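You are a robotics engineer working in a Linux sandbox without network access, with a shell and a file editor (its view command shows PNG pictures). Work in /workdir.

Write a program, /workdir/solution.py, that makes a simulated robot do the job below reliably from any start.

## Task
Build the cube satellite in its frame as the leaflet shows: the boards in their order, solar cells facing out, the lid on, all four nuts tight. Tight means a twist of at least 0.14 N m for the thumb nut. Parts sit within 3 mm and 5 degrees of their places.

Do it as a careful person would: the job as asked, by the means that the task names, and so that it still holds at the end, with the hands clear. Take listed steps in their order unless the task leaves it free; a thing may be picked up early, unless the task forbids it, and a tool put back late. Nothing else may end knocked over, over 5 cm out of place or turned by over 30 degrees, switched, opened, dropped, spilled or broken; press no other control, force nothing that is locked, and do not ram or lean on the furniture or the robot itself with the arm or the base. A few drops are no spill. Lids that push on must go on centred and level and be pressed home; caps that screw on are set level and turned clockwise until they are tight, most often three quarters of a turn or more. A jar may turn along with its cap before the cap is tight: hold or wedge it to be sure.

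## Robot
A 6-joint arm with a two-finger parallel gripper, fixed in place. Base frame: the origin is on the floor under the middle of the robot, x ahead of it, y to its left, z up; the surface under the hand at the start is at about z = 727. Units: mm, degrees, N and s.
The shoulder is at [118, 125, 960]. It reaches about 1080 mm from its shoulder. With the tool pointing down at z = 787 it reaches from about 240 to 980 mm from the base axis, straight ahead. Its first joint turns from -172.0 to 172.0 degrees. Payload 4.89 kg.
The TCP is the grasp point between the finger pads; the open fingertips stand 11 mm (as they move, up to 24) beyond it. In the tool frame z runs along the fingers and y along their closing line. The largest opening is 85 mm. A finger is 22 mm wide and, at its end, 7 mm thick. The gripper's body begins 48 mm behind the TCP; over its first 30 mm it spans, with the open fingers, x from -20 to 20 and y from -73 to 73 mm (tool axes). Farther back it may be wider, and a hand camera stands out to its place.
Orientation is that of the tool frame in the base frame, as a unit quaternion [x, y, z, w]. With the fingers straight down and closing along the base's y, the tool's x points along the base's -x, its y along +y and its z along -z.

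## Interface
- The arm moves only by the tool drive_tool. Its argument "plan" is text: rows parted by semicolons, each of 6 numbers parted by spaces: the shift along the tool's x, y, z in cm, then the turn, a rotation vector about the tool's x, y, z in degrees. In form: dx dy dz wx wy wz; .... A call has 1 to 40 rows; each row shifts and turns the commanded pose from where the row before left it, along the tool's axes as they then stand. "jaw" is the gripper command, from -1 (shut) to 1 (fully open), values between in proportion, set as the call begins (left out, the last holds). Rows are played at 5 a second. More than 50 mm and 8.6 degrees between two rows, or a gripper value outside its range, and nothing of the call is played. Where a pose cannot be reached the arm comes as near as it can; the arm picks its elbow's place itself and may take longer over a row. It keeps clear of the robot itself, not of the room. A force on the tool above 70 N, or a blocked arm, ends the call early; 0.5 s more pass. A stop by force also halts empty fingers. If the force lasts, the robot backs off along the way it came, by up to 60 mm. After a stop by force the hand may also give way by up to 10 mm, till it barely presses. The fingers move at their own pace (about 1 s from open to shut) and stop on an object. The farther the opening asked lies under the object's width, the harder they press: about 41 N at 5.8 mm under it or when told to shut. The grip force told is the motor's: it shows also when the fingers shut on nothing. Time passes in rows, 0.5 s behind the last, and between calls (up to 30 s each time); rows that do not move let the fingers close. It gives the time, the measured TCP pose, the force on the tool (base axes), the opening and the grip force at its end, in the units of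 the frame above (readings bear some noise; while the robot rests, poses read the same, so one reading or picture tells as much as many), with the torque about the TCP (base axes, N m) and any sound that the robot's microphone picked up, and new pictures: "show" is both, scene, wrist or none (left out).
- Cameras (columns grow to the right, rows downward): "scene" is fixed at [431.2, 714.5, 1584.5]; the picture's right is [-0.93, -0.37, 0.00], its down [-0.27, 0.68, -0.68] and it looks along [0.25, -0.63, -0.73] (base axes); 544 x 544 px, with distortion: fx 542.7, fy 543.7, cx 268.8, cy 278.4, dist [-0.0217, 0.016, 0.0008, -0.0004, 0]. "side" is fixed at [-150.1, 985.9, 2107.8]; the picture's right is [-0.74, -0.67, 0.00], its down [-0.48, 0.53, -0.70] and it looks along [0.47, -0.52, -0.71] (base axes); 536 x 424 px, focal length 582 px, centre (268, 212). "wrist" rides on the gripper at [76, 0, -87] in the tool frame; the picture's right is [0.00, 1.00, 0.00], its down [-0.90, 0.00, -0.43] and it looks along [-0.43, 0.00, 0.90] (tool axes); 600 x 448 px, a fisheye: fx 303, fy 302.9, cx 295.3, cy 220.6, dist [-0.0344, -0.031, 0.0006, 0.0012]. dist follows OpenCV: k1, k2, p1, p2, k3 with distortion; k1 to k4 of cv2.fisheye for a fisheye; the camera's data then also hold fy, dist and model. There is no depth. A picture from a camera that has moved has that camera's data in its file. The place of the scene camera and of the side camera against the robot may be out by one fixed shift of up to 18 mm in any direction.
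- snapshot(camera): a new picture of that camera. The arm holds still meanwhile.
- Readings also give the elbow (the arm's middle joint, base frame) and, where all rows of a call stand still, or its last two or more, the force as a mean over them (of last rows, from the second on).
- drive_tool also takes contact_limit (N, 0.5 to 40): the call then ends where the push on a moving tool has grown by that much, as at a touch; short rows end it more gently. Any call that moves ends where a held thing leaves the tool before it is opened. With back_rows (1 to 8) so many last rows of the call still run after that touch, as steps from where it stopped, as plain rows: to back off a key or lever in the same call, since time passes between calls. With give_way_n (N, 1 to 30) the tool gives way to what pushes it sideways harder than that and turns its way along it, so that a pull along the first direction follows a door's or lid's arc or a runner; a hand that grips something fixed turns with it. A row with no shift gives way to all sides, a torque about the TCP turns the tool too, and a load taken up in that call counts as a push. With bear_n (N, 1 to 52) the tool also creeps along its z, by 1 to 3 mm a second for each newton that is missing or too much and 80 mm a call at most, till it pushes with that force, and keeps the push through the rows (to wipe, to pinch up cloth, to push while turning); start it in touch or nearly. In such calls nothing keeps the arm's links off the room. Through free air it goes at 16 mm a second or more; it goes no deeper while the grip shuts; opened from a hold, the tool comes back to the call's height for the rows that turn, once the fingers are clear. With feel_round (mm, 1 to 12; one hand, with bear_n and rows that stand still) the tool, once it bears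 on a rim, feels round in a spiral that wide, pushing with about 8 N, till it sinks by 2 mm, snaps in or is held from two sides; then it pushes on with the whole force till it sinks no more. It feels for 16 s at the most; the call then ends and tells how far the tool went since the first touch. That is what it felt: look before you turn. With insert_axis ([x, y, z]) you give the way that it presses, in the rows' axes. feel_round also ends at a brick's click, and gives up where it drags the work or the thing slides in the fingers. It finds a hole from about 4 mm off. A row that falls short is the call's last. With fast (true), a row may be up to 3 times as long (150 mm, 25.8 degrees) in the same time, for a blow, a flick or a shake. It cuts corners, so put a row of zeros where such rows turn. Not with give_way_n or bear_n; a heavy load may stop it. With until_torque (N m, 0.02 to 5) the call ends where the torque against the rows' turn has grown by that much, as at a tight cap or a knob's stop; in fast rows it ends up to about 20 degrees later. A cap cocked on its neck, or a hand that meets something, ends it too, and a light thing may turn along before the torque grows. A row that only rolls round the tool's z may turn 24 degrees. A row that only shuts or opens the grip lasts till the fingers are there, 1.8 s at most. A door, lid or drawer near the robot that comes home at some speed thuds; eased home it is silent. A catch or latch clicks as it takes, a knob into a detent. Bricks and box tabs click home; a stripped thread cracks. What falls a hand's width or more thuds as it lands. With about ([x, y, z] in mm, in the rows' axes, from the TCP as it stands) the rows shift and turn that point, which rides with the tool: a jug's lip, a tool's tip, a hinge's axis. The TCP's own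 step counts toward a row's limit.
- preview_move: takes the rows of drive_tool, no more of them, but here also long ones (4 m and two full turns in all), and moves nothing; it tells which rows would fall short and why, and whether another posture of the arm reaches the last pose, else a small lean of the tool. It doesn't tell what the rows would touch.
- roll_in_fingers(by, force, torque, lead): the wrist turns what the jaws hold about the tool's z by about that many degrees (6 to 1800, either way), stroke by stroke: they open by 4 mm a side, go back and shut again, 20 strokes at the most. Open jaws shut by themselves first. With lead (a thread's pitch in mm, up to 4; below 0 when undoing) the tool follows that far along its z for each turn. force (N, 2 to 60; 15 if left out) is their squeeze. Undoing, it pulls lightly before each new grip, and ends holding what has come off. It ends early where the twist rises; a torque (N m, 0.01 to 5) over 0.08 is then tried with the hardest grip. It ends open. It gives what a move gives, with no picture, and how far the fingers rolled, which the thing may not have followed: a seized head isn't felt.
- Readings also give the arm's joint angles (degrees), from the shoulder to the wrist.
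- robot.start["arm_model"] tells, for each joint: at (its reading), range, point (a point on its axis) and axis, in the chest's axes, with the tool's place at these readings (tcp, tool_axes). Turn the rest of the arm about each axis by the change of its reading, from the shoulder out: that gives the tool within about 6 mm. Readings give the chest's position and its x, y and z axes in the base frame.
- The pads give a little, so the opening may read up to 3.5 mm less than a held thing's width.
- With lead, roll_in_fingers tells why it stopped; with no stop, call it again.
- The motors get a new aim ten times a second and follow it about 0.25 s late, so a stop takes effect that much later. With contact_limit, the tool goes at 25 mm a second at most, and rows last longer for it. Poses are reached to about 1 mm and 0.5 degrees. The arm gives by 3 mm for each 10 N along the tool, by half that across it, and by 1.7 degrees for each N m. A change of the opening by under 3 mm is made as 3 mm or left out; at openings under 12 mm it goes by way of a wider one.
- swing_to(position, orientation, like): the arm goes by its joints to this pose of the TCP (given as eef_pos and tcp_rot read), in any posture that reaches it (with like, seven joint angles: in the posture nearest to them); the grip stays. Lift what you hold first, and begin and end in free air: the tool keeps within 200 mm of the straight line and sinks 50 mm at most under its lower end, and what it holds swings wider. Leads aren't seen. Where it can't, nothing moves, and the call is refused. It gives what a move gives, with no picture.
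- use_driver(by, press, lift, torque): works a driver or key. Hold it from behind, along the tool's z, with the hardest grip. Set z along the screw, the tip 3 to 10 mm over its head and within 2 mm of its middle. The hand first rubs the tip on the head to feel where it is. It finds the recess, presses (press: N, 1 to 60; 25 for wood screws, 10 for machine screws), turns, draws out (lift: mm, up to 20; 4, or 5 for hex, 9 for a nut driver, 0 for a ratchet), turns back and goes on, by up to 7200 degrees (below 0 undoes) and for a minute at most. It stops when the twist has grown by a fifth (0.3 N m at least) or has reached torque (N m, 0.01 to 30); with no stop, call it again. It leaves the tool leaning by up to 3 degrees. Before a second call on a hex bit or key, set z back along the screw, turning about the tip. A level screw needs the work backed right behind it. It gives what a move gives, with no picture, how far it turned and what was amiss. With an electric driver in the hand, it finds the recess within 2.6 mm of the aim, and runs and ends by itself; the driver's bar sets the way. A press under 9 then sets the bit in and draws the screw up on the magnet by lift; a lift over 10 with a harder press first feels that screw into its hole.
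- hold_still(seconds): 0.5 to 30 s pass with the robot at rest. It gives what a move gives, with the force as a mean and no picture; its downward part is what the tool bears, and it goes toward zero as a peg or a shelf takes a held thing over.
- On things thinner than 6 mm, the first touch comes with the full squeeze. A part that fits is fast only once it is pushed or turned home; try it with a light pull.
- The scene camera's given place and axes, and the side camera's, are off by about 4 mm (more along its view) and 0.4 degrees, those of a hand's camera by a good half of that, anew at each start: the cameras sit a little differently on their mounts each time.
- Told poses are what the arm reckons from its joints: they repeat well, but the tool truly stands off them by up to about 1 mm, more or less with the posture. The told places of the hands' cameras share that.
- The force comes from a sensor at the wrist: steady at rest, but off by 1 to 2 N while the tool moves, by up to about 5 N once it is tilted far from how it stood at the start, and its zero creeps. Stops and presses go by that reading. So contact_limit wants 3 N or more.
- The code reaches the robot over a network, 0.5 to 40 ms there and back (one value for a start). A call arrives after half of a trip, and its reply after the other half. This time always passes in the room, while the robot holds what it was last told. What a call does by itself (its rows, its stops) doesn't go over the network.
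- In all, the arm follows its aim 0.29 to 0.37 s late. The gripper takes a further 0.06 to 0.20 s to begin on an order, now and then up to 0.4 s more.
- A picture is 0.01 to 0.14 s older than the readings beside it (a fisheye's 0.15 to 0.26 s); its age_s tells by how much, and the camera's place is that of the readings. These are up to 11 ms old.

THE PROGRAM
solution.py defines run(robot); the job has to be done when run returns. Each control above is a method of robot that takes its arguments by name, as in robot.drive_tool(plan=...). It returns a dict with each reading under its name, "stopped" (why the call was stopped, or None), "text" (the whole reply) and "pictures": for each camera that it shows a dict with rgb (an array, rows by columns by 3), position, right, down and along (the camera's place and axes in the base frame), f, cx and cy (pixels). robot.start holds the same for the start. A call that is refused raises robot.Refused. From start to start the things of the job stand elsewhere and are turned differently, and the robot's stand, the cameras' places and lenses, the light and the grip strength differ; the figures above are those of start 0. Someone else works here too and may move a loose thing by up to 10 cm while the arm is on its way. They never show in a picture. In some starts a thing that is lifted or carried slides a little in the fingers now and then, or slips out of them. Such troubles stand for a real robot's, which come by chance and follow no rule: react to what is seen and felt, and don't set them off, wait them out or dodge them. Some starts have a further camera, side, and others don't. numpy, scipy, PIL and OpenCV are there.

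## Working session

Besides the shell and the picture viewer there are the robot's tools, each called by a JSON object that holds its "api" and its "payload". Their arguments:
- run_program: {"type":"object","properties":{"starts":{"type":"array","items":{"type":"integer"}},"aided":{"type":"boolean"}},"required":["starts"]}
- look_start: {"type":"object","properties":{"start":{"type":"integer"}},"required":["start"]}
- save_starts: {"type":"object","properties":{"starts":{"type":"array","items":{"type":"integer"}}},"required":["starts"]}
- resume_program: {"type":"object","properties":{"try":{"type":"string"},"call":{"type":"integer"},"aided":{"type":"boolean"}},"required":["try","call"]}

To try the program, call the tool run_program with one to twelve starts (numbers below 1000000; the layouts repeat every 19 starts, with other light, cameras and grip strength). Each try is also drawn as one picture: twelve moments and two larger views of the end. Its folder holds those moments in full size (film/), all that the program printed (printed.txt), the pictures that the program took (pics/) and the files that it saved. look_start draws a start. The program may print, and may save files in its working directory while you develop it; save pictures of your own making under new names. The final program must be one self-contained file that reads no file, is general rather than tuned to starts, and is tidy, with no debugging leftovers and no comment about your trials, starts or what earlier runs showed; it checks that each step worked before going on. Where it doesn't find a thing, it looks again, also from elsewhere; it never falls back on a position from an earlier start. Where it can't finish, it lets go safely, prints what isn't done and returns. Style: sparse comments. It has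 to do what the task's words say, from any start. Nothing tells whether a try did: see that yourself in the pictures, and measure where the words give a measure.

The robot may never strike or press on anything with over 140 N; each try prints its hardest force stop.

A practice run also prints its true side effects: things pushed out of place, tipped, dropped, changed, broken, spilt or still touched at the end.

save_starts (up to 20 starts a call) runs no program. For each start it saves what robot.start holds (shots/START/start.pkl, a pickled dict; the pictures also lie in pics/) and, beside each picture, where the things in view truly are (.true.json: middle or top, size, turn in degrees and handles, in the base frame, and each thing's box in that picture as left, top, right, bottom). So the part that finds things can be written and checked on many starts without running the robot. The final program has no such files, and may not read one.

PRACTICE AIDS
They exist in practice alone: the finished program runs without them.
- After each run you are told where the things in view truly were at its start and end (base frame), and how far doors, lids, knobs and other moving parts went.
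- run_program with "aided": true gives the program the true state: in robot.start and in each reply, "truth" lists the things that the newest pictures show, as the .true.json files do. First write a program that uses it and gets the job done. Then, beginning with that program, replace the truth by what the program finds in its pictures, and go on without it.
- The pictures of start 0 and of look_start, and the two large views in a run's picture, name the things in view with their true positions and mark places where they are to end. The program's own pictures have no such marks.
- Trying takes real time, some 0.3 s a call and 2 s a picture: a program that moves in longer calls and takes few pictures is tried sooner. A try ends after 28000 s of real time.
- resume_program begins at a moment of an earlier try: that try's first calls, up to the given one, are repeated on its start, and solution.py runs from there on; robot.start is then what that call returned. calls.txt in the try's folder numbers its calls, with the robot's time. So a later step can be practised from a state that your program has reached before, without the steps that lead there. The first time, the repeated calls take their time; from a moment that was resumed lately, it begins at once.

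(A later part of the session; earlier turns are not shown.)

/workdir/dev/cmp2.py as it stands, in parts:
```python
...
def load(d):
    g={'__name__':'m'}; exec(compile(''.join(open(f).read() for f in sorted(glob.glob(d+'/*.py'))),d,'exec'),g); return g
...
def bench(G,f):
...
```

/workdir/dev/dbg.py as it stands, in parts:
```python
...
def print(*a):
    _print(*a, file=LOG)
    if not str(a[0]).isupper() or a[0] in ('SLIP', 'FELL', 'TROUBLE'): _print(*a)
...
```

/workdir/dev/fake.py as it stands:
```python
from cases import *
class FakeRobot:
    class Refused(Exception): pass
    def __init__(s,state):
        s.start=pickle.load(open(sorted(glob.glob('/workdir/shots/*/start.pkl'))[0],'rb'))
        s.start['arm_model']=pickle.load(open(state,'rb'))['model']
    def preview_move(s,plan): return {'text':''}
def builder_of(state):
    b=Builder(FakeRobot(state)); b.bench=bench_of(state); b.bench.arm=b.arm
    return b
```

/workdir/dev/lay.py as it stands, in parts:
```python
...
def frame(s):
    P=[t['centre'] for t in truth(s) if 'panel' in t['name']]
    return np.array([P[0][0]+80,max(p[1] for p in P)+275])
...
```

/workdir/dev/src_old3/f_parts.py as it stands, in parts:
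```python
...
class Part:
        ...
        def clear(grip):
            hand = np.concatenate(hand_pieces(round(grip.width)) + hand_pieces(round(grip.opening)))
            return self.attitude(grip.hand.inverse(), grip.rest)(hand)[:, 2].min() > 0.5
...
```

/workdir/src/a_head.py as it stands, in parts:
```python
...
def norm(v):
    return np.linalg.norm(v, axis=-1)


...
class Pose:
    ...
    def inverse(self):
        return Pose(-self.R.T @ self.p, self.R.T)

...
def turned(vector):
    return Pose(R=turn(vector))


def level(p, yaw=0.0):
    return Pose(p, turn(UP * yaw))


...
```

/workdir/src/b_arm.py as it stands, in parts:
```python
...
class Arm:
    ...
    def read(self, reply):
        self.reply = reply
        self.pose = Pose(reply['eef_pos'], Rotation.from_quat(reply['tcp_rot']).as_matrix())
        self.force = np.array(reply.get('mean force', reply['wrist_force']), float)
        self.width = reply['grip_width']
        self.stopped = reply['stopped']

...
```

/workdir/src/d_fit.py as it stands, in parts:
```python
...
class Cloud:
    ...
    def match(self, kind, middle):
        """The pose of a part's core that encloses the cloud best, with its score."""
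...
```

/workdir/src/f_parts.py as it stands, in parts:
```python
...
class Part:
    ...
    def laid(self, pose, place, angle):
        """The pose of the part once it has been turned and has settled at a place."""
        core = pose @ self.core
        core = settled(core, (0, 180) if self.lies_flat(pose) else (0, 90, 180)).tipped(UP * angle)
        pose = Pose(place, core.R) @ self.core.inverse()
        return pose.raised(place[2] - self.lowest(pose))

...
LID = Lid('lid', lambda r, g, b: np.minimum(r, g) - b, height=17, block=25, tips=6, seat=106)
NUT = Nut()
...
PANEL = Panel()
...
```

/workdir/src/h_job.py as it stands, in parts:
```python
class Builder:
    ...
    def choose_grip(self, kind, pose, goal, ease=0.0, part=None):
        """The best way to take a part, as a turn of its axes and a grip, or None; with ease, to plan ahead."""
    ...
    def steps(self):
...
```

```bash
cd /workdir && cat > dev/t28.py <<'E'
import glob,re,pickle,sys,numpy as np
w=lambda a:(a+180)%360-180
for f in sorted(sum((glob.glob(f'runs/{p}*/log.txt') for p in sys.argv[1:]),[])):
    d=f[:-8]; L=open(f).read().split('\n'); pic=None; cur=None
    for l in L:
        if l.startswith('   PIC'): pic=l.split()[1]
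        m=re.match(r'FOUND solar panel \[([^]]*)\] (\d+) (-?\d+)',l)
        if m: found=(np.array(m[1].split(),float),int(m[2]),int(m[3]),pic)
        m=re.match(r'GRIP None 3 \[([^]]*)\] (\d+)',l)
        if m and int(m[2])<170:
            D=pickle.load(open(f'{d}/{found[3]}.pkl','rb')); c=found[0]+D['frame'][0]; e=''
            T=[t for t in D['truth'] or [] if 'solar' in t['name']]
            if T:
                t=min(T,key=lambda t:np.linalg.norm(t['centre']-c)); e=f"err {(t['centre']-c).round(1)[:2]} {(t['yaw']-found[2]+90)%180-90:.0f}"
            cur=[d[5:].replace('_start','s'),f't{found[1]}',m[1].replace('.','').split(),e]
        if cur:
            m=re.match(r'[\d.]+ \S*enter>lower\S* p \[([^]]*)\] a \[([^]]*)\]',l)
            if m and len(cur)==4: cur.append('lean %d'%np.linalg.norm(np.array(m[2].split(),float)[:2]))
            if l.startswith('OFFSET enter'): cur.append(l[13:].replace('  ',' '))
            if re.match('Trouble|STEP|TROUBLE|All done',l): print(*cur,l[9:40] if 'rouble' in l else 'ok'); cur=None
E
python dev/t28.py 036 037 04 | cut -c1-190
```

```text
041s41 t180 ['26', '0', '88']  lean 15 [ 0.4 0.1 84.4] -0.1 ok
041s41 t0 ['-37', '0', '81']  lean 45 [ 0.3 -0.2 84. ] -0.0 ok
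043s52 t0 ['17', '0', '90'] err [ 0.1 -0.3] 0 lean 45 [-0.2 0.1 83.4] 0.2 ok
044s7 t180 ['20', '0', '88'] err [-0.1 -0.4] 0 lean 0 [ 0.1 0.7 84.4] -0.2 ok
045s0 t180 ['47', '-0', '81'] err [ 0.8 -0.1] 0 lean 45 [ 0.2 -0. 84.3] 0.2 ok
045s16 t180 ['26', '0', '88'] err [ 0.1 -0.6] 0 lean 15 [ 0.1 0.7 84.1] -0.1 ok
045s17 t180 ['20', '0', '88'] err [ 0.  -0.1] 1 lean 0 [ 0.1 -0.2 83.7] 0.2 ok
046s11 t0 ['-14', '-0', '97'] err [ 0.  -0.1] 1 lean 15 [ 0.2 0.7 83.7] -0.1 ok
046s11 t180 ['-17', '0', '90'] err [ 0.4 -0.4] 1 a part slipped out of the finge
046s11 t180 ['-27', '0', '81'] err [-0.6  0.1] 1 lean 45 [ 0.9 -0.2 84. ] 0.1 ok
046s11 t154 ['0', '0', '78'] err [-0.3 -0.3] 0 the fingers don't get to the so
046s11 t154 ['0', '0', '78'] err [-0.4 -0.4] 0 the fingers don't get to the so
046s11 t154 ['36', '0', '88'] err [-0.4 -0.3] 0 lean 15 [-0.4 -0.2 84.3] -0.0 ok
046s11 t180 ['-6', '0', '97'] err [-0.4 -0.4] 0 lean 15 [ 0.7 -1.8 82.5] 2.9 [ 0.2 0.2 84.2] 0.0 [ 0.2 0. 83.9] 0.0 the solar panel doesn't go in.
046s11 t0 ['-42', '0', '85'] err [ 0.3 -0.1] 0 lean 30 [ 4.2 0.2 33. ] 0.1 ok
046s15 t180 ['26', '0', '88'] err [0.1 0.2] -1 lean 14 [ 2.2 -1.4 89.2] -0.1 [-2.9 1.4 88.7] 1.2 [-4.2 1.9 87.8] 0.7 the solar panel doesn't go in.
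046s15 t180 ['3', '0', '90'] err [-0.1 -0.1] 0 a part slipped out of the finge
046s15 t0 ['-14', '0', '88'] err [0.1 0.5] 0 lean 10 [ 3.9 -0.2 11.1] -0.1 ok
046s15 t180 ['24', '0', '88'] err [-0.2 -0.1] 0 lean 14 [-0.4 -0. 83.8] -0.1 ok
046s15 t112 ['-24', '0', '88'] err [-142.2  -35.2] 74 the solar panel isn't gripped r
046s15 t111 ['7', '-0', '90'] err [-189.5  230.1] 28 the fingers don't get to the so
046s15 t123 ['-6', '0', '88'] err [-148.1   -8.7] -65 the solar panel isn't gripped r
046s15 t59 ['-27', '0', '81'] err [-147.3    2.2] 87 the solar panel isn't gripped r
046s2 t0 ['17', '-0', '90'] err [0.6 0.1] 0 lean 45 [-0.4 0.3 83.7] -0.0 ok
046s2 t180 ['32', '0', '85'] err [-0.3  0.1] -1 lean 25 [ 0.6 -0.2 84.9] 0.2 ok
046s2 t180 ['-12', '0', '94'] err [ 0.2 -0.7] 0 lean 28 [-0.7 0. 85.2] 0.0 ok
046s2 t0 ['27', '-0', '81'] err [-0.3  0. ] 0 lean 45 [-0.2 0.1 11.2] 0.2 ok
046s4 t180 ['-17', '0', '90'] err [-0.2 -0.4] 0 lean 45 [-0.5 0.4 84.3] 0.1 ok
046s4 t180 ['-17', '0', '90'] err [0.  0.3] 0 lean 45 [-0.  1.5 83.7] 0.1 ok
046s4 t180 ['-12', '0', '94'] err [-0.4  0.4] 0 lean 28 [-0.2 -0.3 84.3] -0.1 ok
046s4 t180 ['-27', '0', '81'] err [-0.1  0.6] 0 lean 45 [ 1.3 0.4 12.1] -0.7 ok
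046s7 t180 ['-27', '0', '90'] err [-0.5 -0.3] 0 lean 45 [ 0.3 0.9 84.2] 0.2 ok
046s7 t148 ['0', '0', '88'] err [-0.3  0.1] 0 lean 0 [ 0.1 0. 84. ] 0.1 ok
046s7 t180 ['47', '0', '81'] err [0.2 0.2] 0 lean 45 [ 0.7 0.1 84. ] -0.3 ok
046s7 t0 ['17', '-0', '90'] err [-0.3  0.1] 0 lean 45 [ 0.1 -0.5 6.7] 0.3 ok
046s9 t180 ['-2', '0', '85'] err [-0.9 -0.8] 0 lean 30 [ 2.  0.2 18.2] -0.4 ok
046s9 t179 ['14', '0', '88'] err [-0.2 -0.2] 0 lean 15 [ 0.8 -0. 83.3] 0.1 ok
046s9 t180 ['-17', '0', '90'] err [-0.3  0.7] 0 lean 39 [-3.4 0.5 88.1] -0.0 [-4.2 -1.5 87.3] 1.4 the solar panel jams.
046s9 t0 ['8', '0', '85'] err [-0.4  0. ] 0 lean 30 [-1.9 -0.5 89.4] 0.7 [ 0.4 -0.2 88.9] 3.2 [-5.4 -2.1 86.8] 3.2 the solar panel doesn't go in.
046s9 t0 ['36', '-0', '88'] err [-0.9 -0.1] 0 lean 15 [-0.3 -0.1 83.6] 0.1 ok
046s9 t180 ['-27', '0', '81'] err [-0.6  0.3] 0 lean 44 [-1.2 0.3 9.8] -0.3 ok
```

```bash
cd /workdir && cat > dev/t29.py <<'E'
from fake import *
import time
for st,k in (('046_start15',3),('046_start15',6),('046_start9',3),('046_start9',5)):
  b=builder_of(f'runs/{st}/state{k}.pkl'); bench,arm=b.bench,b.arm
  bench.leads[PANEL].pop(0); goal=b.goal=b.steps()[k][-1]; bench.edge=-335.
  for K in (LID,NUT): bench.leads[K].clear()
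  print(st,k,bench.frame.p.round(),arm.base)
  for t0 in (0,180):
    core=level(bench.frame([-98,232,1.5]))@turned([0,t0,0]); pose=core@PANEL.core.inverse(); row=[]
    for y in range(-390,390,60):
        end=bench.frame([-320,y,0])
        row.append(f'{y}:'+str(sum(b.choose_grip(PANEL,PANEL.laid(pose,end,a),goal,4,pose) is not None for a in range(-180,180,20))))
    print('  ',t0,*row)
E
time python dev/t29.py
```

```text
046_start15 3 [915.  70. 727.] [ 60.    0.  960.3]
   0 -390:0 -330:0 -270:0 -210:2 -150:5 -90:4 -30:2 30:0 90:0 150:0 210:1 270:1 330:2
   180 -390:0 -330:0 -270:0 -210:2 -150:5 -90:4 -30:2 30:0 90:0 150:0 210:1 270:1 330:2Traceback (most recent call last):
  File "/workdir/dev/t29.py", line 5, in <module>
    bench.leads[PANEL].pop(0); goal=b.goal=b.steps()[k][-1]; bench.edge=-335.
    ~~~~~~~~~~~~~~~~~~~~~~^^^
IndexError: pop from empty list

real	1m7.455s
user	1m4.945s
sys	0m0.202s
```

```bash
cd /workdir && ls && ls src dev && wc -l src/* && cat dev/build.sh && cat dev/mode.py && cat dev/ed.py
```

```text
__pycache__
dev
ds
pics
runs
shots
solution.py
src
start0
v
dev:
ba0.py
base.py
build.sh
cal.pkl
cal0.npy
cases.py
cmp.py
cmp2.py
cmp3.py
collect.py
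dbg.py
drops.py
e1.py
e14.py
e15.py
e2.py
e3.py
e4.py
e5.py
e6.py
e7.py
e8.py
e9.py
ed.py
ev.py
fake.py
final_040.py
geo.py
holes.pkl
inhand.pkl
inhand_b.pkl
lay.py
lg.sh
load.py
missed.py
mode.py
mont.py
p1.py
p2.py
show.py
slips.py
src_dbg
src_old1
src_old2
src_old3
src_old4
src_old5
state20.pkl
stats.py
t1.py
t10.py
t11.py
t12.py
t13.py
t14.py
t15.py
t16.py
t17.py
t18.py
t19.py
t2.py
t20.py
t21.py
t22.py
t23.py
t24.py
t25.py
t26.py
t27.py
t28.py
t29.py
t3.py
t4.py
t5.py
t6.py
t7.py
t8.py
t9.py
v1.py
v2.py
v3.py
w1.py
w2.py
x1.py
x2.py
x3.py
x4.py

src:
a_head.py
b_arm.py
c_view.py
d_fit.py
e_frame.py
f_parts.py
g_bench.py
h_job.py
  140 src/a_head.py
  210 src/b_arm.py
   87 src/c_view.py
  198 src/d_fit.py
   55 src/e_frame.py
  448 src/f_parts.py
  313 src/g_bench.py
  428 src/h_job.py
 1879 total
#!/bin/bash
# build.sh [extra files...]  : debug build; build.sh final : clean build
cd /workdir
if [ "$1" = final ]; then cat src/*.py > solution.py; else cat src/*.py dev/dbg.py "$@" > solution.py; fi
python3 -m py_compile solution.py && wc -l solution.py
SEED, ROWS = 21, (2, 13)
MODE = lambda rng: [3, 4, 5, 6]
def sub(f,a,b):
    f='/workdir/src/'+[x for x in ('a_head.py','b_arm.py','c_view.py','d_fit.py','e_frame.py','f_parts.py','g_bench.py','h_job.py') if x[0]==f][0]
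    s=open(f).read(); assert s.count(a)==1,(f,a,s.count(a)); open(f,'w').write(s.replace(a,b))
def between(f,a,z,b):
    "replace from the start of a up to (not including) z"
    f='/workdir/src/'+[x for x in ('a_head.py','b_arm.py','c_view.py','d_fit.py','e_frame.py','f_parts.py','g_bench.py','h_job.py') if x[0]==f][0]
    s=open(f).read(); assert s.count(a)==1,(f,a,s.count(a)); i=s.index(a); j=s.index(z,i+1) if z else len(s); open(f,'w').write(s[:i]+b+s[j:])
```

```bash
cd /workdir && cat src/g_bench.py
```

```text
class Bench:
    """Knows what stands on the table, keeps the hand clear of it, and finds the parts."""

    def __init__(self, arm):
        self.arm = arm
        self.table = TABLE
        self.frame = self.leaflet = self.rack = self.mat = self.edge = None
        self.fixed, self.keep_out, self.fitted = [], [], []
        self.leads = {kind: [] for kind in (BATTERY, COMPUTER, RADIO, LID, NUT, PANEL)}
        self.fallen, self.guesses, self.misses, self.last = set(), set(), [], {}

    def top(self):
        """The table, up to its front edge once that is known."""
        if self.edge is None:
            return Box(Pose(UP * (self.table - 150)), 3000, 3000, 150)
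        return Box(self.frame @ Pose([self.edge + 1000, 0, -150]), 1000, 2000, 150)

    def loose(self, but=None):
        return [(kind, pose) for kind, poses in self.leads.items()
                for pose in poses[:kind.count + len(self.guesses.intersection(poses))] if pose is not but]

    def built(self):
        return self.fixed + [box for kind, pose in self.fitted for box in kind.solids(pose)]

    def boxes(self, but=None):
        return self.built() + [box for kind, pose in self.loose(but) for box in kind.solids(pose)]

    def clearance(self, points, but=None):
        return min([box.distances(points).min() for box in self.boxes(but) + self.keep_out], default=np.inf)

    def lift(self, points, margin, but=None):
        return max(box.lift(points, margin) for box in [self.top()] + self.boxes(but))

    def travel(self, goal, load=(), **options):
        """Goes to a pose over all that stands between, no higher than the hand and its load have to be."""
        arm = self.arm
        tallest = max([kind.height for kind, _ in self.loose() if kind is not PANEL], default=10)
        floor = self.table + (tallest + 10 if len(load) else 80)
        widths = arm.width, options.get('width', arm.width)
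        t = np.linspace(0, 1, 21)
        poses = arm.between(arm.aim, goal, t)
        heights = []
        for pose in poses:
            points = np.r_[arm.body(pose, *widths, every=3), pose(np.reshape(load, (-1, 3)))]
            heights.append(pose.p[2] + max(self.lift(points, 18), floor - points[:, 2].min()))
        heights = np.array(heights)
        heights[[0, -1]] = np.maximum(heights[[0, -1]], [arm.aim.p[2], goal.p[2]])
        step = 25 if len(load) else 40
        arm.rise(heights[0], step=step)
        i = 0
        while i < len(t) - 1:
            i += 1 + np.argmax((heights[i + 1:] - heights[i]) / (t[i + 1:] - t[i]) + 8 * t[i + 1:])
            arm.move(arm.within_reach(poses[i].at_height(heights[i]), 3), step=step, **options)
        if heights[-1] > goal.p[2] + 1:
            arm.move(goal, step=step)

    def look(self):
        view = self.arm.look()
        view.mat = self.mat
        return view

    def look_from(self, pose, width=85):
        self.travel(self.arm.within_reach(pose), width=width)
        return self.look()

    def in_sight(self, place, eye):
        return not any(0 < enter < leave for enter, leave in (box.crossing(place, eye - place) for box in self.built()))

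    def look_round(self, place, distances):
        """Views of a place from four sides that have it in sight, each from as near as there is room."""
        arm = self.arm
        poses = []
        for yaw in arm.posture(hand_at(place))[0] + np.arange(-135, 136, 30):
            side = level(place, yaw) @ turned([0, -15, 0])
            tries = [arm.within_reach(side @ hand_at(UP * distance), 8, distance) for distance in distances]
            bodies = [(pose, arm.body(pose, 85)) for pose in tries if arm.reaches(pose, 5)]
            poses += [pose for pose, body in bodies if self.lift(body, 18) < 0 < self.clearance(body)][:1]
        in_sight = [pose for pose in poses if self.in_sight(place, pose(arm.seat.p))]
        poses = in_sight if len(in_sight) > 2 else poses
        poses = [poses[round(k)] for k in np.linspace(0, len(poses) - 1, min(4, len(poses)))]
        return [self.look_from(pose) for pose in poses[::1 if arm.posture(arm.aim)[1] > 0 else -1]]

    def find_frame(self):
        for place in ((830, 20), (800, -200), (800, 240), (650, 0), (620, -300), (620, 300)):
            frame = find_frame(self.look_from(hand_at([*place, self.table + 305])), self.table)
            if frame is None:
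                continue
            view = self.look_from(hand_at(frame.p + [40, 0, 280]))
            frame = find_frame(view, self.table)
            if frame is not None and self.measure_frame(frame):
                return
        raise Trouble("the frame wasn't found")

    def measure_frame(self, rough):
        """Looks at the frame from all sides, which also gives the camera's true seat on the hand."""
        poses = [hand_at([40, 0, 253]), hand_at([-20, 0, 165])]
        poses += [hand_at(UP * 165, yaw) for yaw in (-90, -160, 90, 150)]
        poses += [Pose(UP * 13, turn(lean)) @ hand_at(UP * 185) for lean in ((25, 0, 0), (-25, 0, 0), (0, -22, 0))]
        poses = [rough @ pose for pose in poses]
        views = [self.look_from(pose) for pose in poses if self.arm.reaches(pose, -40)]
        found = calibrate(views, rough, self.arm.seat)
        if found is None:
            return False
        self.frame, self.arm.seat = found
        self.table = self.frame.p[2]
        self.mat = views[0].mat = mat_colour(views[0], self.frame)
        self.leaflet = Box(find_leaflet(views[0], self.frame) @ LEAFLET_LEAN @ Pose([22, 0, 0]), 25, 205, 340)
        self.fixed = [self.leaflet, Box(self.frame, 80, 80, 8), Box(self.frame, 51, 51, 16)]
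        self.fixed += [Box(self.frame @ Pose([x, y, 0]), 6, 6, POST_TOP) for x in (-45, 45) for y in (-45, 45)]
        self.fixed += [Box(self.frame @ Pose(rod), 4, 4, ROD_TOP) for rod in RODS]
        # The table stands in a corner of the room.
        self.keep_out = [Box(self.frame @ Pose([x, y, -500]), 1000, 1000, 2000) for x, y in ((0, -1575), (1410, 0))]
        return True

    def on_mat(self, points, margin=60):
        x, y, _ = np.moveaxis(self.frame.inverse()(points), -1, 0)
        return (np.abs(x) < 318 + margin / 3) & (np.abs(y) < 436 + margin)

    def against_mat(self, view):
        """A copy of a view without the table's rim and the walls, which are as pale as a panel's back."""
        rays, view = view.rays(), copy.copy(view)
        ends = view.camera.p + rays * (view.camera.p[2] - self.table) / np.maximum(-rays[..., 2:], 1e-3)
        mat = cv2.resize(self.on_mat(ends, 0).astype(np.float32), view.clear.shape[::-1])
        view.clear = view.clear * np.maximum(mat, tinted(view, violet))
        return view

    def spot(self, kind, views):
        """Rough places of upright parts of a kind in some views, the likeliest first."""
        hidden = [Box(self.frame, 82, 82, 16), Box(self.frame, 52, 52, 132)] + self.fixed
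        hidden += [other.box(pose) for other, pose in self.loose()
                   if other is PANEL or kind is NUT and other is not NUT]
        seen = [s for view in views for s in kind.sightings(view.without(hidden), self.table) if self.on_mat(s[1].p)]
        places = []
        for _, pose in sorted(seen, key=lambda s: -s[0]):
            if all(norm(pose.p - other.p) > kind.half + 6 for other in places):
                places.append(pose)
        return places

    def survey(self, number=0):
        near, far, side = ((-190, -20, 0), (-130, 60, 110), (-230, 20, -110))[number % 3]
        places = [(near, -270), (far, -270), (far, 0), (far, 290), (near, 290), (near, 0)]
        views = [self.look_from(self.frame @ hand_at([x, y + side, 300])) for x, y in places]
        if self.rack is None:
            self.find_rack(views)
        for kind in (BATTERY, COMPUTER, RADIO, LID, NUT):
            if not self.leads[kind] and sum(other is kind for other, _ in self.fitted) < kind.count:
                self.leads[kind] = self.spot(kind, views)
        return views

    def find_rack(self, views):
        hidden = [Box(self.frame, 82, 82, 16), Box(self.frame, 52, 52, 132), self.leaflet]
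        score, rack = max((find_rack(view.without(hidden), self.table) for view in views), key=lambda t: t[0])
        if score > 0.4:
            self.rack = rack
            self.fixed.append(Box(rack.at_height(self.table), 50, 95, 14))
            self.keep_out += [Box(slot.at_height(self.table), 31, 7, 27) for slot in self.slots()]
            self.leads[PANEL] = self.slots()

    def slots(self):
        return [self.rack @ Pose([0, k * RACK_PITCH, 0]) for k in (1.5, 0.5, -0.5, -1.5) if self.rack]

    def is_known(self, kind, core, things):
        return any(other is kind and kind.box(pose).distances(core.p) < 5 for other, pose in things)

    def racked(self):
        return [PANEL.box(pose) for pose in self.leads[PANEL] if pose not in self.fallen]

    def make_out(self, kind, views, middle):
        """A score and the pose of the core of a part that lies anyhow near a point."""
        size = 2.2 * kind.half + 6
        cloud = Cloud(views, kind, middle - size, middle + size, kind.half / 20)
        cloud.fill([self.top()] + self.built(), -kind.half / 12, -0.5 if kind is NUT else 0)
        cloud.fill(self.racked() if kind is BATTERY else [], 24, 0)
        return cloud.match(kind, middle)

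    def shade(self, views):
        return [view.behind(self.built() + self.racked()) for view in views]

    def strays(self, kind, views, place, reach):
        """Rough poses of parts of a kind round a place that aren't accounted for, the likeliest first."""
        step = 4 if kind is NUT else 7
        views = [self.against_mat(view) for view in views] if kind is PANEL else views
        low, high = np.r_[place[:2] - reach, self.table - 2 * step], np.r_[place[:2] + reach, self.table + 180]
        cloud = Cloud(views, kind, low, high, step)
        cloud.values *= cloud.witnesses > 1
        cloud.fill(self.built(), 0, 0)
        cloud.fill([kind.box(pose) for other, pose in self.loose() if other is kind], kind.half / 2, 0)
        height = cloud.points[..., 2] - self.table
        supported = height < 20 + kind.half
        for stand in filter(None, (self.frame, self.rack)):
            supported |= norm((cloud.points - stand.p)[..., :2]) < 65 + kind.half
        possible = supported & (height > 0) & self.on_mat(cloud.points)
        votes = (cloud.blurred(0.4 * kind.half) - cloud.blurred(kind.half) - 0.04) * possible
        found = []
        for cell in summits(votes, int(2 * kind.half / step) | 1, 8):
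            score, core = self.make_out(kind, views, cloud.points[cell])
            known = self.is_known(kind, core, self.fitted + self.loose())
            if score > kind.least_score and self.on_mat(core.p) and not known:
                found.append((score - 0.1 * sum(norm(core.p - miss) < 12 for miss in self.misses), core))
        return [core @ kind.core.inverse() for _, core in sorted(found, key=lambda t: -t[0])[:3]]

    def guess(self, kind, poses, fallen=True):
        self.leads[kind][:0] = poses
        self.guesses.update(poses)
        if fallen:
            self.fallen.update(poses)

    def search(self, kind, place, hints):
        """Looks round a place for a part that has fallen or been moved; hints are poses that it may have."""
        place = np.r_[place[:2], self.table + 20]
        for slot in self.slots() if kind is PANEL else []:
            pose = None if self.is_known(kind, slot @ kind.core, self.loose()) else self.glance(kind, slot)
            if pose is not None:
                return self.note(kind, pose, False)
        self.arm.rise(self.table + 240)
        views = self.shade(self.look_round(place, (220, 260, 300)))
        poses = self.strays(kind, views, place, 280) if len(views) > 1 else []
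        for hint in hints:
            apart = all(norm(hint(kind.core.p) - pose(kind.core.p)) > 10 for pose in poses)
            if apart and norm((hint.p - place)[:2]) < 200:
                poses.append(copy.copy(hint))
        self.guess(kind, poses)

    def note(self, kind, pose, fallen):
        self.leads[kind] = [pose] + [lead for lead in self.leads[kind] if lead not in self.guesses]
        self.last[kind] = pose
        if fallen:
            self.fallen.add(pose)

    def glance(self, kind, near):
        """The pose of a part that stands near a pose as it should, or None."""
        view = self.look_from(kind.viewpoint(near, self.arm.posture(hand_at(near.p))[0]))
        return kind.locate(view, near, 12)

    def examine(self, kind, near):
        """The pose of a part that lies anyhow near a pose, or None."""
        middle = (near @ kind.core).p
        views = self.shade(self.look_round(middle, (100, 135, 170, 210, 250)))
        if len(views) < 2:
            return None
        score, core = self.make_out(kind, views, middle)
        if score < kind.least_score:
            return None
        pose = kind.on_rods(self.frame, core) or kind.resolve(views, core)
        if pose is None or self.is_known(kind, pose @ kind.core, self.fitted):
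            return None
        # A panel's top and foot look alike, but toppling doesn't turn its width axis.
        flipped = kind is PANEL and pose.R[:, 0] @ self.last.get(kind, pose).R[:, 0] < 0
        return pose @ kind.turns[1] if flipped else pose

    def find(self, kind):
        """The pose of the next part of a kind; it stays the first of the leads."""
        for number in range(4):
            if number:
                views = self.survey(number)
                if len(self.leads[kind]) + sum(other is kind for other, _ in self.fitted) < kind.count + (number > 1):
                    self.guess(kind, self.strays(kind, self.shade(views), self.frame.p, 480))
                    self.guess(kind, self.slots() if kind is PANEL else [], False)
            while self.leads[kind]:
                near = self.leads[kind][0]
                try:
                    pose = (self.examine if near in self.fallen else self.glance)(kind, near)
                finally:
                    self.leads[kind].remove(near)
                if pose is not None:
                    self.note(kind, pose, near in self.fallen)
                    return pose
                if near not in self.guesses:
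                    self.search(kind, near.p, [near])
        raise Failure(f'no {kind.name} is to be found')

    def feel_edge(self):
        """Finds the table's front edge with the fingertips."""
        arm = self.arm
        for x in range(-360, -600, -50):
            tips = [self.frame @ hand_at([x, y, tip_length(0) - 10]) for y in (-200, -100, 0, -300, 100)]
            hand = max(tips, key=lambda hand: min(100, self.clearance(hand.p[None])))
            self.travel(hand.raised(30), width=0)
            if arm.lower(hand, 4) and not arm.lower(hand.shifted(80 * self.frame.R[:, 0]), 4):
                arm.resync()
                self.edge = self.frame.inverse()(arm.pose.p)[0] + 11
                return arm.move(arm.aim.shifted(-8 * self.frame.R[:, 0]))
        raise Trouble("the table's edge wasn't found")

    def routes(self, kind, start, part):
        """Places on the table, what it costs to slide a part from a point to each, and the room there."""
        places = self.frame(grid(500, 10))
        fixed, loose = (np.min([box.distances(places + UP * 3) for box in boxes], axis=0) - 1.4 * kind.half
                        for boxes in (self.built(), self.boxes(part)))
        hand = np.min([box.distances(places + UP * 85) for box in self.boxes(part)], axis=0) - 90
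        x, y, _ = np.moveaxis(grid(500, 10), -1, 0)
        reach = self.arm.links + self.arm.knuckle - norm((places - self.arm.base)[..., :2])
        room = np.min([fixed, hand, reach, 370 - np.abs(y)], axis=0)
        inland = x - (self.edge or -300)
        toll = 1 + 400 * ramp(room, 12, -100) ** 2 + 8 * ramp(loose, 12, -30) + 3 * ramp(inland, 60, 10)
        costs = np.where(norm(places - start) == norm(places - start).min(), 0, np.inf)
        lengths = norm(grid(1, 1))
        for _ in range(150):
            padded = np.pad(costs, 1, constant_values=np.inf)
            costs = np.min([padded[i:i + len(costs), j:j + len(costs)] + lengths[i, j] * toll
                            for i, j in np.ndindex(3, 3)], axis=0)
        return places, costs, np.min([loose, hand], axis=0)


def way_back(costs, cell):
    """The cells from the cheapest of a map to this one."""
    cells = [np.array(cell)]
    while costs[tuple(cells[0])] > 0:
        near = np.clip(cells[0] + list(np.ndindex(3, 3)) - 1, 0, len(costs) - 1)
        cells.insert(0, near[costs[tuple(near.T)].argmin()])
    return tuple(np.transpose(cells))
```

```bash
cd /workdir && cat src/h_job.py
```

```text
class Builder:
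    def __init__(self, robot):
        self.arm = Arm(robot)
        self.bench = Bench(self.arm)
        self.kind = self.lead = self.goal = self.held = self.rest = self.drop = None
        self.failed = []

    def room(self, hand, grip, part, ease):
        """How much room the hand has at a grip and on its way there; None if too little."""
        arm, bench = self.arm, self.bench
        before = hand @ Pose(-UP * APPROACH)
        there, coming = arm.body(hand, grip.opening, grip.width), arm.body(before, grip.opening)
        if bench.top().distances(there).min() < 0.5 + ease or not arm.reaches(before, -25, ease):
            return None
        halfway = arm.body(hand @ Pose(-UP * APPROACH / 2), grip.opening)
        room = bench.clearance(np.r_[there, halfway, arm.wrist(before)], part)
        return room if room > -2 and bench.lift(coming, 0, part) < 0 else None

    def fits(self, kind, grip, goal):
        """Whether the arm can bring a part into its guides with this grip."""
        hand = goal.raised(kind.mouth - kind.seat - 20) @ grip.hand
        return self.arm.reaches(hand, -25) and self.bench.lift(self.arm.body(hand, grip.opening), 2) < 0

    def choose_grip(self, kind, pose, goal, ease=0.0, part=None):
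        """The best way to take a part, as a turn of its axes and a grip, or None; with ease, to plan ahead."""
        options, ways = [], itertools.product(kind.turns, kind.grips)
        if ease and kind is PANEL:
            ways = [(Pose(), grip) for grip in kind.grips if grip.rest is None]
        for twin, grip in ways:
            hand = pose @ twin @ grip.hand
            if hand.R[2, 2] < 0.2 and self.arm.reaches(hand, 8, ease):
                cost = grip.cost + (180 - hand.tilt) / 5 + 20 * abs(hand.R[2, 1]) + abs(self.arm.posture(hand)[1]) / 60
                cost += sum(40 for other in self.failed
                            if norm(other.p - hand.p) < 12 and norm(vector_of(other.R.T @ hand.R)) < 25)
                options.append((cost, hand, twin, grip))
        best = np.inf, None
        for cost, hand, twin, grip in sorted(options, key=lambda option: option[0]):
            if cost >= best[0]:
                break
            room = self.room(hand, grip, part or pose, ease)
            if room is None or kind is PANEL and grip.rest is None and not self.fits(kind, grip, goal):
                continue
            cost += 8 * max(0, 8 - room)
            if cost < best[0] and self.arm.confirms(hand):
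                best = cost, (twin, grip)
        return best[1]

    def pick(self, kind, pose, twin, grip):
        arm, bench = self.arm, self.bench
        hand = pose @ twin @ grip.hand
        checked = pose in bench.fallen or kind is PANEL
        self.kind, self.lead = kind, pose
        if not checked:
            seen = kind.locate(bench.look_from(hand.raised(50 if kind is NUT else 100), grip.opening), pose, 6)
            if seen is None or abs(wrap(seen.yaw - pose.yaw)) > 5:
                raise Trouble(f'the {kind.name} is no longer where it was')
            hand = seen @ twin @ grip.hand
        bench.misses.append((pose @ kind.core).p)
        self.failed.append(hand)
        before = arm.within_reach(hand @ Pose(-UP * APPROACH), 4)
        if checked:
            bench.travel(before, width=grip.opening)
        arm.settle(before)
        arm.lower(hand)
        if norm(arm.pose.p - hand.p) > 2.5:
            raise Trouble(f"the fingers don't get to the {kind.name}")
        widest = grip.width + 2 if grip.rest is None else grip.opening - 4
        if not grip.width - min(3.5, grip.width / 2) < arm.grip(0) < widest:
            raise Trouble(f"the {kind.name} isn't gripped right")
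        bench.leads[kind].remove(pose)
        bench.misses.pop()
        self.failed.clear()
        # The pads square the part up; only its place along them depends on where the hand stood.
        missed = (arm.pose.inverse() @ hand).p * [1, 0, 1]
        self.held, arm.holding = grip.hand.inverse().shifted(missed), True
        self.rest, self.drop = kind.rest if grip.rest is None else grip.rest, grip.drop

    def take(self, kind, goal):
        """Gets a part into the hand the right way round; False if it already lies in its guides."""
        self.goal = goal
        for _ in range(16):
            pose = self.bench.find(kind)
            if any(kind.in_guides(goal.inverse() @ pose @ twin) for twin in kind.turns):
                self.kind = kind
                self.bench.leads[kind].remove(pose)
                return False
            choice = self.choose_grip(kind, pose, goal)
            if choice is None:
                self.drag(kind, pose, goal)
                continue
            self.pick(kind, pose, *choice)
            if choice[1].rest is None:
                return True
            self.put_down()
        raise Trouble(f"the {kind.name} can't be taken the right way round")

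    def drag_ends(self, kind, pose, places, costs, room):
        """The cells of the table to which a part is best slid, with the place and the turn that it is to have there."""
        bench = self.bench
        if not kind.lies_flat(pose):
            cells = [(i, j) for i, j in np.argwhere(room > 15) if i > 24 and (i + j) % 4 == 0]
            return [(cell, places[cell], 0) for cell in sorted(cells, key=costs.__getitem__)[:30]]
        x = bench.edge + kind.half - OVERHANG
        cells = [(round(x / 10) + 50, column) for column in range(11, 90, 3)]
        cells.sort(key=lambda cell: costs[cell] + 5 * max(0, 20 - room[cell]))
        angles = sorted(range(-180, 180, 10), key=abs)
        return [(cell, bench.frame([x, 10 * cell[1] - 500, 0]), angle) for cell in cells for angle in angles]

    def plan_drag(self, kind, pose, goal):
        """Places on the way to where a part can be gripped, and how far it is to be turned at each."""
        bench = self.bench
        if kind.lies_flat(pose) and bench.edge is None:
            bench.feel_edge()
        start = np.r_[(pose @ kind.core).p[:2], bench.table]
        places, costs, room = bench.routes(kind, start, pose)
        for cell, end, angle in self.drag_ends(kind, pose, places, costs, room):
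            if self.choose_grip(kind, kind.laid(pose, end, angle), goal, 4, pose):
                way = way_back(costs, cell)
                inner = ndimage.uniform_filter1d(places[way], 3, axis=0)[1:-1]
                shares = np.cumsum(np.r_[0, np.clip(room[way][1:-1], 0.2, 30), 1])
                return np.r_[[start], inner, [end]], angle * shares / shares[-1]
        raise Trouble(f"the {kind.name} can't be reached")

    def clear_lane(self, kind, pose, route):
        """Moves one loose part that is in the way of another; tells whether there was one."""
        bench = self.bench
        for other, place in bench.loose(pose):
            gaps = other.box(place).distances(route)
            in_the_way = gaps.min() < min(1.25 * kind.half, gaps[0] - 5)
            if in_the_way and other is not PANEL and self.choose_grip(other, place, None):
                bench.leads[other].remove(place)
                bench.leads[other].insert(0, place)
                place = bench.find(other)
                choice = self.choose_grip(other, place, None)
                if choice is not None:
                    self.pick(other, place, *choice)
                    self.put_down(route)
                    return True
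        return False

    def choose_drag(self, kind, pose, route, angles):
        """The opening and the poses of the hand that have the most room on a route."""
        arm, bench, core = self.arm, self.bench, pose @ kind.core
        first = arm.posture(hand_at(route[0]))[0]
        options = []
        for width, yaw in itertools.product({0, 60 * kind.lies_flat(pose)}, range(-165, 166, 15)):
            tip = tip_length(width)
            hands = [arm.within_reach(hand_at([*p[:2], core.p[2] + 2 + tip], first + yaw + angle), 8, tip)
                     for p, angle in zip(route, angles * (width > 0))]
            if all(arm.reaches(hand, 5) for hand in hands):
                room = min(bench.clearance(arm.body(hand, width, every=3), pose) for hand in hands[::3])
                uneven = width * max(abs(hands[0].R[:, 1] @ core.R[:, 2]), *(abs(hand.R[2, 1]) for hand in hands))
                options.append((min(room, 15) - uneven + width / 5 - abs(yaw) / 60, width, hands))
        if not options:
            raise Trouble(f'the {kind.name} lies out of reach')
        return max(options, key=lambda option: option[0])[1:]

    def drag(self, kind, pose, goal):
        """Slides a part under the fingertips some way to where it can be gripped: a flat one to the table's edge."""
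        arm, bench = self.arm, self.bench
        route, angles = self.plan_drag(kind, pose, goal)
        if self.clear_lane(kind, pose, route):
            return
        normal = (pose @ kind.core).R[:, 2]
        sloping = abs(normal[2]) < 0.995 and kind is not NUT
        count, step = (7, 2) if sloping else (22, 7)
        uphill = -50 * normal[2] * normal * [1, 1, 0] * sloping
        if len(route) > 1.4 * count:
            route, angles = route[:count], angles[:count]
        width, hands = self.choose_drag(kind, pose, route + uphill, angles)
        bench.travel(hands[0].at_height(kind.box(pose).points()[:, 2].max() + tip_length(width) + 12), width=width)
        reached = 0
        if not arm.lower(hands[0].raised(-8), 3):
            arm.drive([STILL] * 3, bear_n=4)
            for reached in [*range(3, len(hands) - 2, 3), len(hands) - 1]:
                free = arm.go(hands[reached].at_height(arm.aim.p[2]), step=step, swing=4, bear_n=4, contact_limit=12)
                if not free or arm.force[2] < 1:
                    break
        bench.leads[kind].remove(pose)
        bench.note(kind, kind.laid(pose, route[reached], angles[reached] * (width > 0)), True)
        arm.go(arm.within_reach(arm.aim.raised(40), 3), step=8)

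    def hand_for(self, pose):
        """The pose of the hand that brings the held part to a pose."""
        return self.arm.within_reach(pose @ self.held.inverse(), 3, self.held.p[2])

    def carry(self, pose):
        try:
            self.bench.travel(self.hand_for(pose), self.kind.box(self.held).points())
        finally:
            self.bench.last[self.kind] = self.arm.pose @ self.held

    def free_places(self, lane):
        """Poses off a lane in which the held part can be put down, the nearest first."""
        kind, arm, bench = self.kind, self.arm, self.bench
        attitude = kind.attitude(self.held, self.rest).raised(self.drop)
        places = [bench.frame([x, y, 0]) for x in range(-250, -80, 20) for y in range(-380, 381, 20)]
        places = [p for p in places if all(norm((p - q)[:2]) > 75 + 1.4 * kind.half for q in lane)]
        places.sort(key=lambda p: norm(p - arm.pose.p) + 100 * (norm(p - self.lead.p) < 35))
        yaws = sorted(range(-180, 180, 30), key=lambda yaw: abs(yaw - arm.angles(arm.aim)[2]))
        upright = isinstance(kind, Plate) and self.rest == 0
        for room, place in itertools.product((55, 30, 15), places):
            if bench.clearance(place[None]) > room + kind.half:
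                for yaw in yaws:
                    hand = level(place, yaw) @ attitude
                    hands = [hand, hand @ self.held @ kind.grips[0].hand] if upright else [hand]
                    if (all(arm.reaches(h, 30, 12) and bench.clearance(arm.body(h, 85)) > 12 for h in hands)
                            and bench.top().distances(arm.wrist(hand)).min() > 10
                            and bench.clearance(kind.box(hand @ self.held).points()) > room
                            and bench.on_mat(place + 130 * hand.R[:, 2], -50)):
                        yield hand @ self.held

    def helps(self, pose):
        """Whether the held part offers a better grip once it is put down in a pose."""
        kind = self.kind
        pose = kind.laid(pose, np.r_[pose(kind.core.p)[:2], self.bench.table], 0)
        if kind.lies_flat(pose):
            return True
        choice = self.choose_grip(kind, pose, self.goal)
        return choice is not None and (choice[1].rest is None or choice[1].rest < self.rest)

    def put_down(self, lane=()):
        kind, arm = self.kind, self.arm
        poses, spare = itertools.tee(itertools.islice(self.free_places(lane), 36))
        pose = next(itertools.chain(filter(self.helps, poses), spare), None)
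        if pose is None:
            raise Trouble('there is no free place on the mat')
        upright = self.rest == 0 and self.held.tilt > 148
        self.carry(pose.raised(30))
        arm.lower(self.hand_for(pose.raised(-6)), 4)
        self.bench.note(kind, pose.raised(-self.drop), not upright)
        self.release(16)
        self.kind = None
        arm.go(arm.within_reach(arm.aim @ Pose(-UP * APPROACH), 4), step=10)

    def release(self, extra):
        self.arm.holding = False
        self.arm.grip(self.arm.width + extra)

    def offset(self, goal):
        """How the held part stands against its place."""
        return goal.inverse() @ self.arm.pose @ self.held

    def engaged(self, unloaded):
        """Whether the held part resists a small push to either side."""
        arm, forces = self.arm, []
        for shift in np.array([1, -2, 1]) * (5 if self.kind is PANEL else 3):
            arm.drive([np.array([0, shift, 0, 0, 0, 0]), STILL, STILL])
            forces.append((arm.force - unloaded) @ arm.pose.R[:, 1])
        return min(-forces[0], forces[1]) > 1.1

    def enter(self, goal):
        """Brings the held part over its place and into the mouth of its rods or slots."""
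        arm, kind = self.arm, self.kind
        over, mouth = goal.raised(142 - kind.seat), kind.mouth - kind.seat
        self.carry(over)
        for reach in (2.5, 4, 5):
            if isinstance(kind, Plate):
                held = kind.in_hand(self.bench.look(), self.held)
                if held is None:
                    raise Trouble(f"the {kind.name} doesn't sit right in the fingers")
                self.held = held
            arm.settle(self.hand_for(over))
            unloaded = arm.force
            if not arm.lower(self.hand_for(goal.raised(mouth - 6)), 4):
                arm.drive([STILL] * 2, bear_n=8, feel_round=reach, insert_axis=list(-arm.pose.R[2]))
            off = self.offset(goal)
            if off.p[2] < mouth - 2.5 and abs(off.p[1]) < 2.2 and abs(off.yaw) < 2.5 and self.engaged(unloaded):
                return
            arm.rise(self.hand_for(over).p[2], step=10)
        raise Trouble(f"the {kind.name} doesn't go in")

    def slide_down(self, goal):
        """Lowers the held part on its rods or in its slots, easing off where it rubs."""
        arm = self.arm
        if self.kind is PANEL:
            goal = goal.raised(self.bench.lift(arm.body(self.hand_for(goal), 12), 2))
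        for _ in range(4):
            arm.resync()
            part = arm.aim.shifted(arm.force * [0.15, 0.15, 0]) @ self.held
            if arm.lower(self.hand_for(level(part.p, part.yaw).at_height(goal.p[2] - 2)), 10):
                return
            if self.offset(goal).p[2] < 2:
                return
        if self.offset(goal).p[2] > 12:
            raise Trouble(f'the {self.kind.name} jams')

    def press_home(self, goal, force):
        """Presses on the top of a part with shut fingers and checks its height."""
        arm, kind = self.arm, self.kind
        hand = hand_at(goal(UP * (kind.height + tip_length(0))), arm.angles(arm.aim)[2])
        arm.grip(0)
        arm.go(arm.within_reach(hand.raised(10), 3), step=6, contact_limit=12)
        arm.lower(arm.within_reach(hand.raised(-4), 3))
        arm.drive([STILL] * 5, bear_n=force)
        gap = arm.pose.p[2] - hand.p[2]
        arm.go(arm.within_reach(arm.aim.raised(25), 3), width=12)
        if not -2.6 < gap < 1.6:
            raise Trouble(f"the {kind.name} isn't home: its top is off by {gap:.1f} mm")

    def withdraw(self):
        """Lets go of the held part and lifts the fingers over its top."""
        arm = self.arm
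        top = self.kind.box(arm.pose @ self.held).points()[:, 2].max()
        self.release(10)
        arm.rise(arm.aim.p[2] + top + 8 - arm.body(arm.aim, 0)[:, 2].min(), step=15)

    def fit(self, kind, goal):
        """Puts a board, a panel or the lid in its place."""
        if self.take(kind, goal):
            self.enter(goal)
            with contextlib.suppress(Slipped):
                self.slide_down(goal)
            self.withdraw()
        else:
            over = hand_at(goal(UP * (kind.mouth - kind.seat + kind.height + 35)), goal.yaw)
            self.bench.travel(self.arm.within_reach(over), width=0)
        self.press_home(goal, 8 if kind is PANEL else 20)
        self.done(goal)

    def done(self, goal):
        self.bench.fitted.append((self.kind, goal))
        if self.kind.count == 1:
            self.bench.leads[self.kind].clear()
        self.kind = None

    def regrip_nut(self, place, yaw):
        arm = self.arm
        arm.grip(28)
        hand = hand_at(place + UP * 39, arm.posture(hand_at(place))[0] + yaw)
        arm.roll(arm.angles(arm.aim)[2] - arm.angles(hand)[2], 23)
        arm.move(hand)
        if not 16 < arm.grip(0) < 22:
            raise Trouble("the nut isn't on its rod")

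    def run_down(self, place):
        """Turns the nut until it bears on the lid."""
        for stroke in range(12):
            self.regrip_nut(place, 150)
            free = self.arm.roll(300, 20, THREAD_PITCH, until_torque=0.08)
            if not free and stroke > 3:
                return
        raise Trouble("the nut doesn't run down its thread")

    def tighten(self, place):
        arm = self.arm
        for torque in (0.19, 0.19, 0.16, 0.16):
            self.regrip_nut(place, 60)
            free = arm.roll(90, 2.5, until_torque=torque)
            if not free:
                arm.roll(10, 2.5)
                return
        raise Failure("a nut doesn't get tight")

    def screw_nut(self, goal):
        arm = self.arm
        if self.take(NUT, goal):
            self.enter(goal)
            with contextlib.suppress(Slipped):
                arm.lower(self.hand_for(goal), 4)
            self.release(9)
        else:
            self.bench.travel(hand_at(goal.p + UP * 70), width=28)
        self.run_down(goal.p)
        self.tighten(goal.p)
        self.held = arm.pose.inverse() @ goal
        self.withdraw()
        self.press_home(goal, 4)
        self.done(goal)

    def let_go(self):
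        """Puts down what the hand holds, or opens it and backs off."""
        arm = self.arm
        if arm.holding:
            return self.put_down()
        arm.grip(max(24, arm.width + 10))
        back = arm.within_reach(arm.aim @ Pose(-UP * APPROACH), 4)
        if self.bench.clearance(arm.wrist(back)) > 0:
            arm.go(back, step=15)

    def recover(self):
        """Frees the hand and looks for the part that was lost or missed."""
        bench, place = self.bench, self.arm.pose.p
        self.let_go()
        if self.kind is not None:
            bench.leads[self.kind] = [lead for lead in bench.leads[self.kind] if lead is not self.lead]
            bench.search(self.kind, place, [self.lead, self.goal])
            self.kind = None

    def attempt(self, step, *arguments):
        for number in range(10):
            try:
                if number:
                    self.recover()
                return step(*arguments)
            except Trouble as trouble:
                print(f'Trouble: {trouble}.')
        raise Failure('a step went wrong too often')

    def steps(self):
        frame = self.bench.frame
        steps = [(kind.name, self.fit, kind, frame.raised(kind.seat)) for kind in (BATTERY, COMPUTER, RADIO)]
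        steps += [(f'{name} panel', self.fit, PANEL, frame @ level(UP * PANEL.seat, side) @ Pose([0, 46, 0]))
                  for name, side in (('back', -90), ('left', 0), ('right', 180), ('front', 90))]
        steps += [(LID.name, self.fit, LID, frame.raised(LID.seat))]
        steps += [(f'nut {k}', self.screw_nut, frame @ Pose(rod + UP * NUT.seat)) for k, rod in enumerate(RODS, 1)]
        return steps


def run(robot):
    builder = Builder(robot)
    steps = [('the whole job',)]
    try:
        builder.attempt(builder.bench.find_frame)
        builder.attempt(builder.bench.survey)
        steps = builder.steps()
        while steps:
            builder.attempt(*steps[0][1:])
            steps.pop(0)
        builder.arm.rise(builder.bench.table + 300, width=85)
        print('The satellite is built.')
    except (Trouble, Failure) as trouble:
        print(f"Stopped: {trouble}. Not done: {', '.join(step[0] for step in steps)}.")
        with contextlib.suppress(Trouble):
            builder.let_go()
            builder.arm.rise(builder.bench.table + 300)
```

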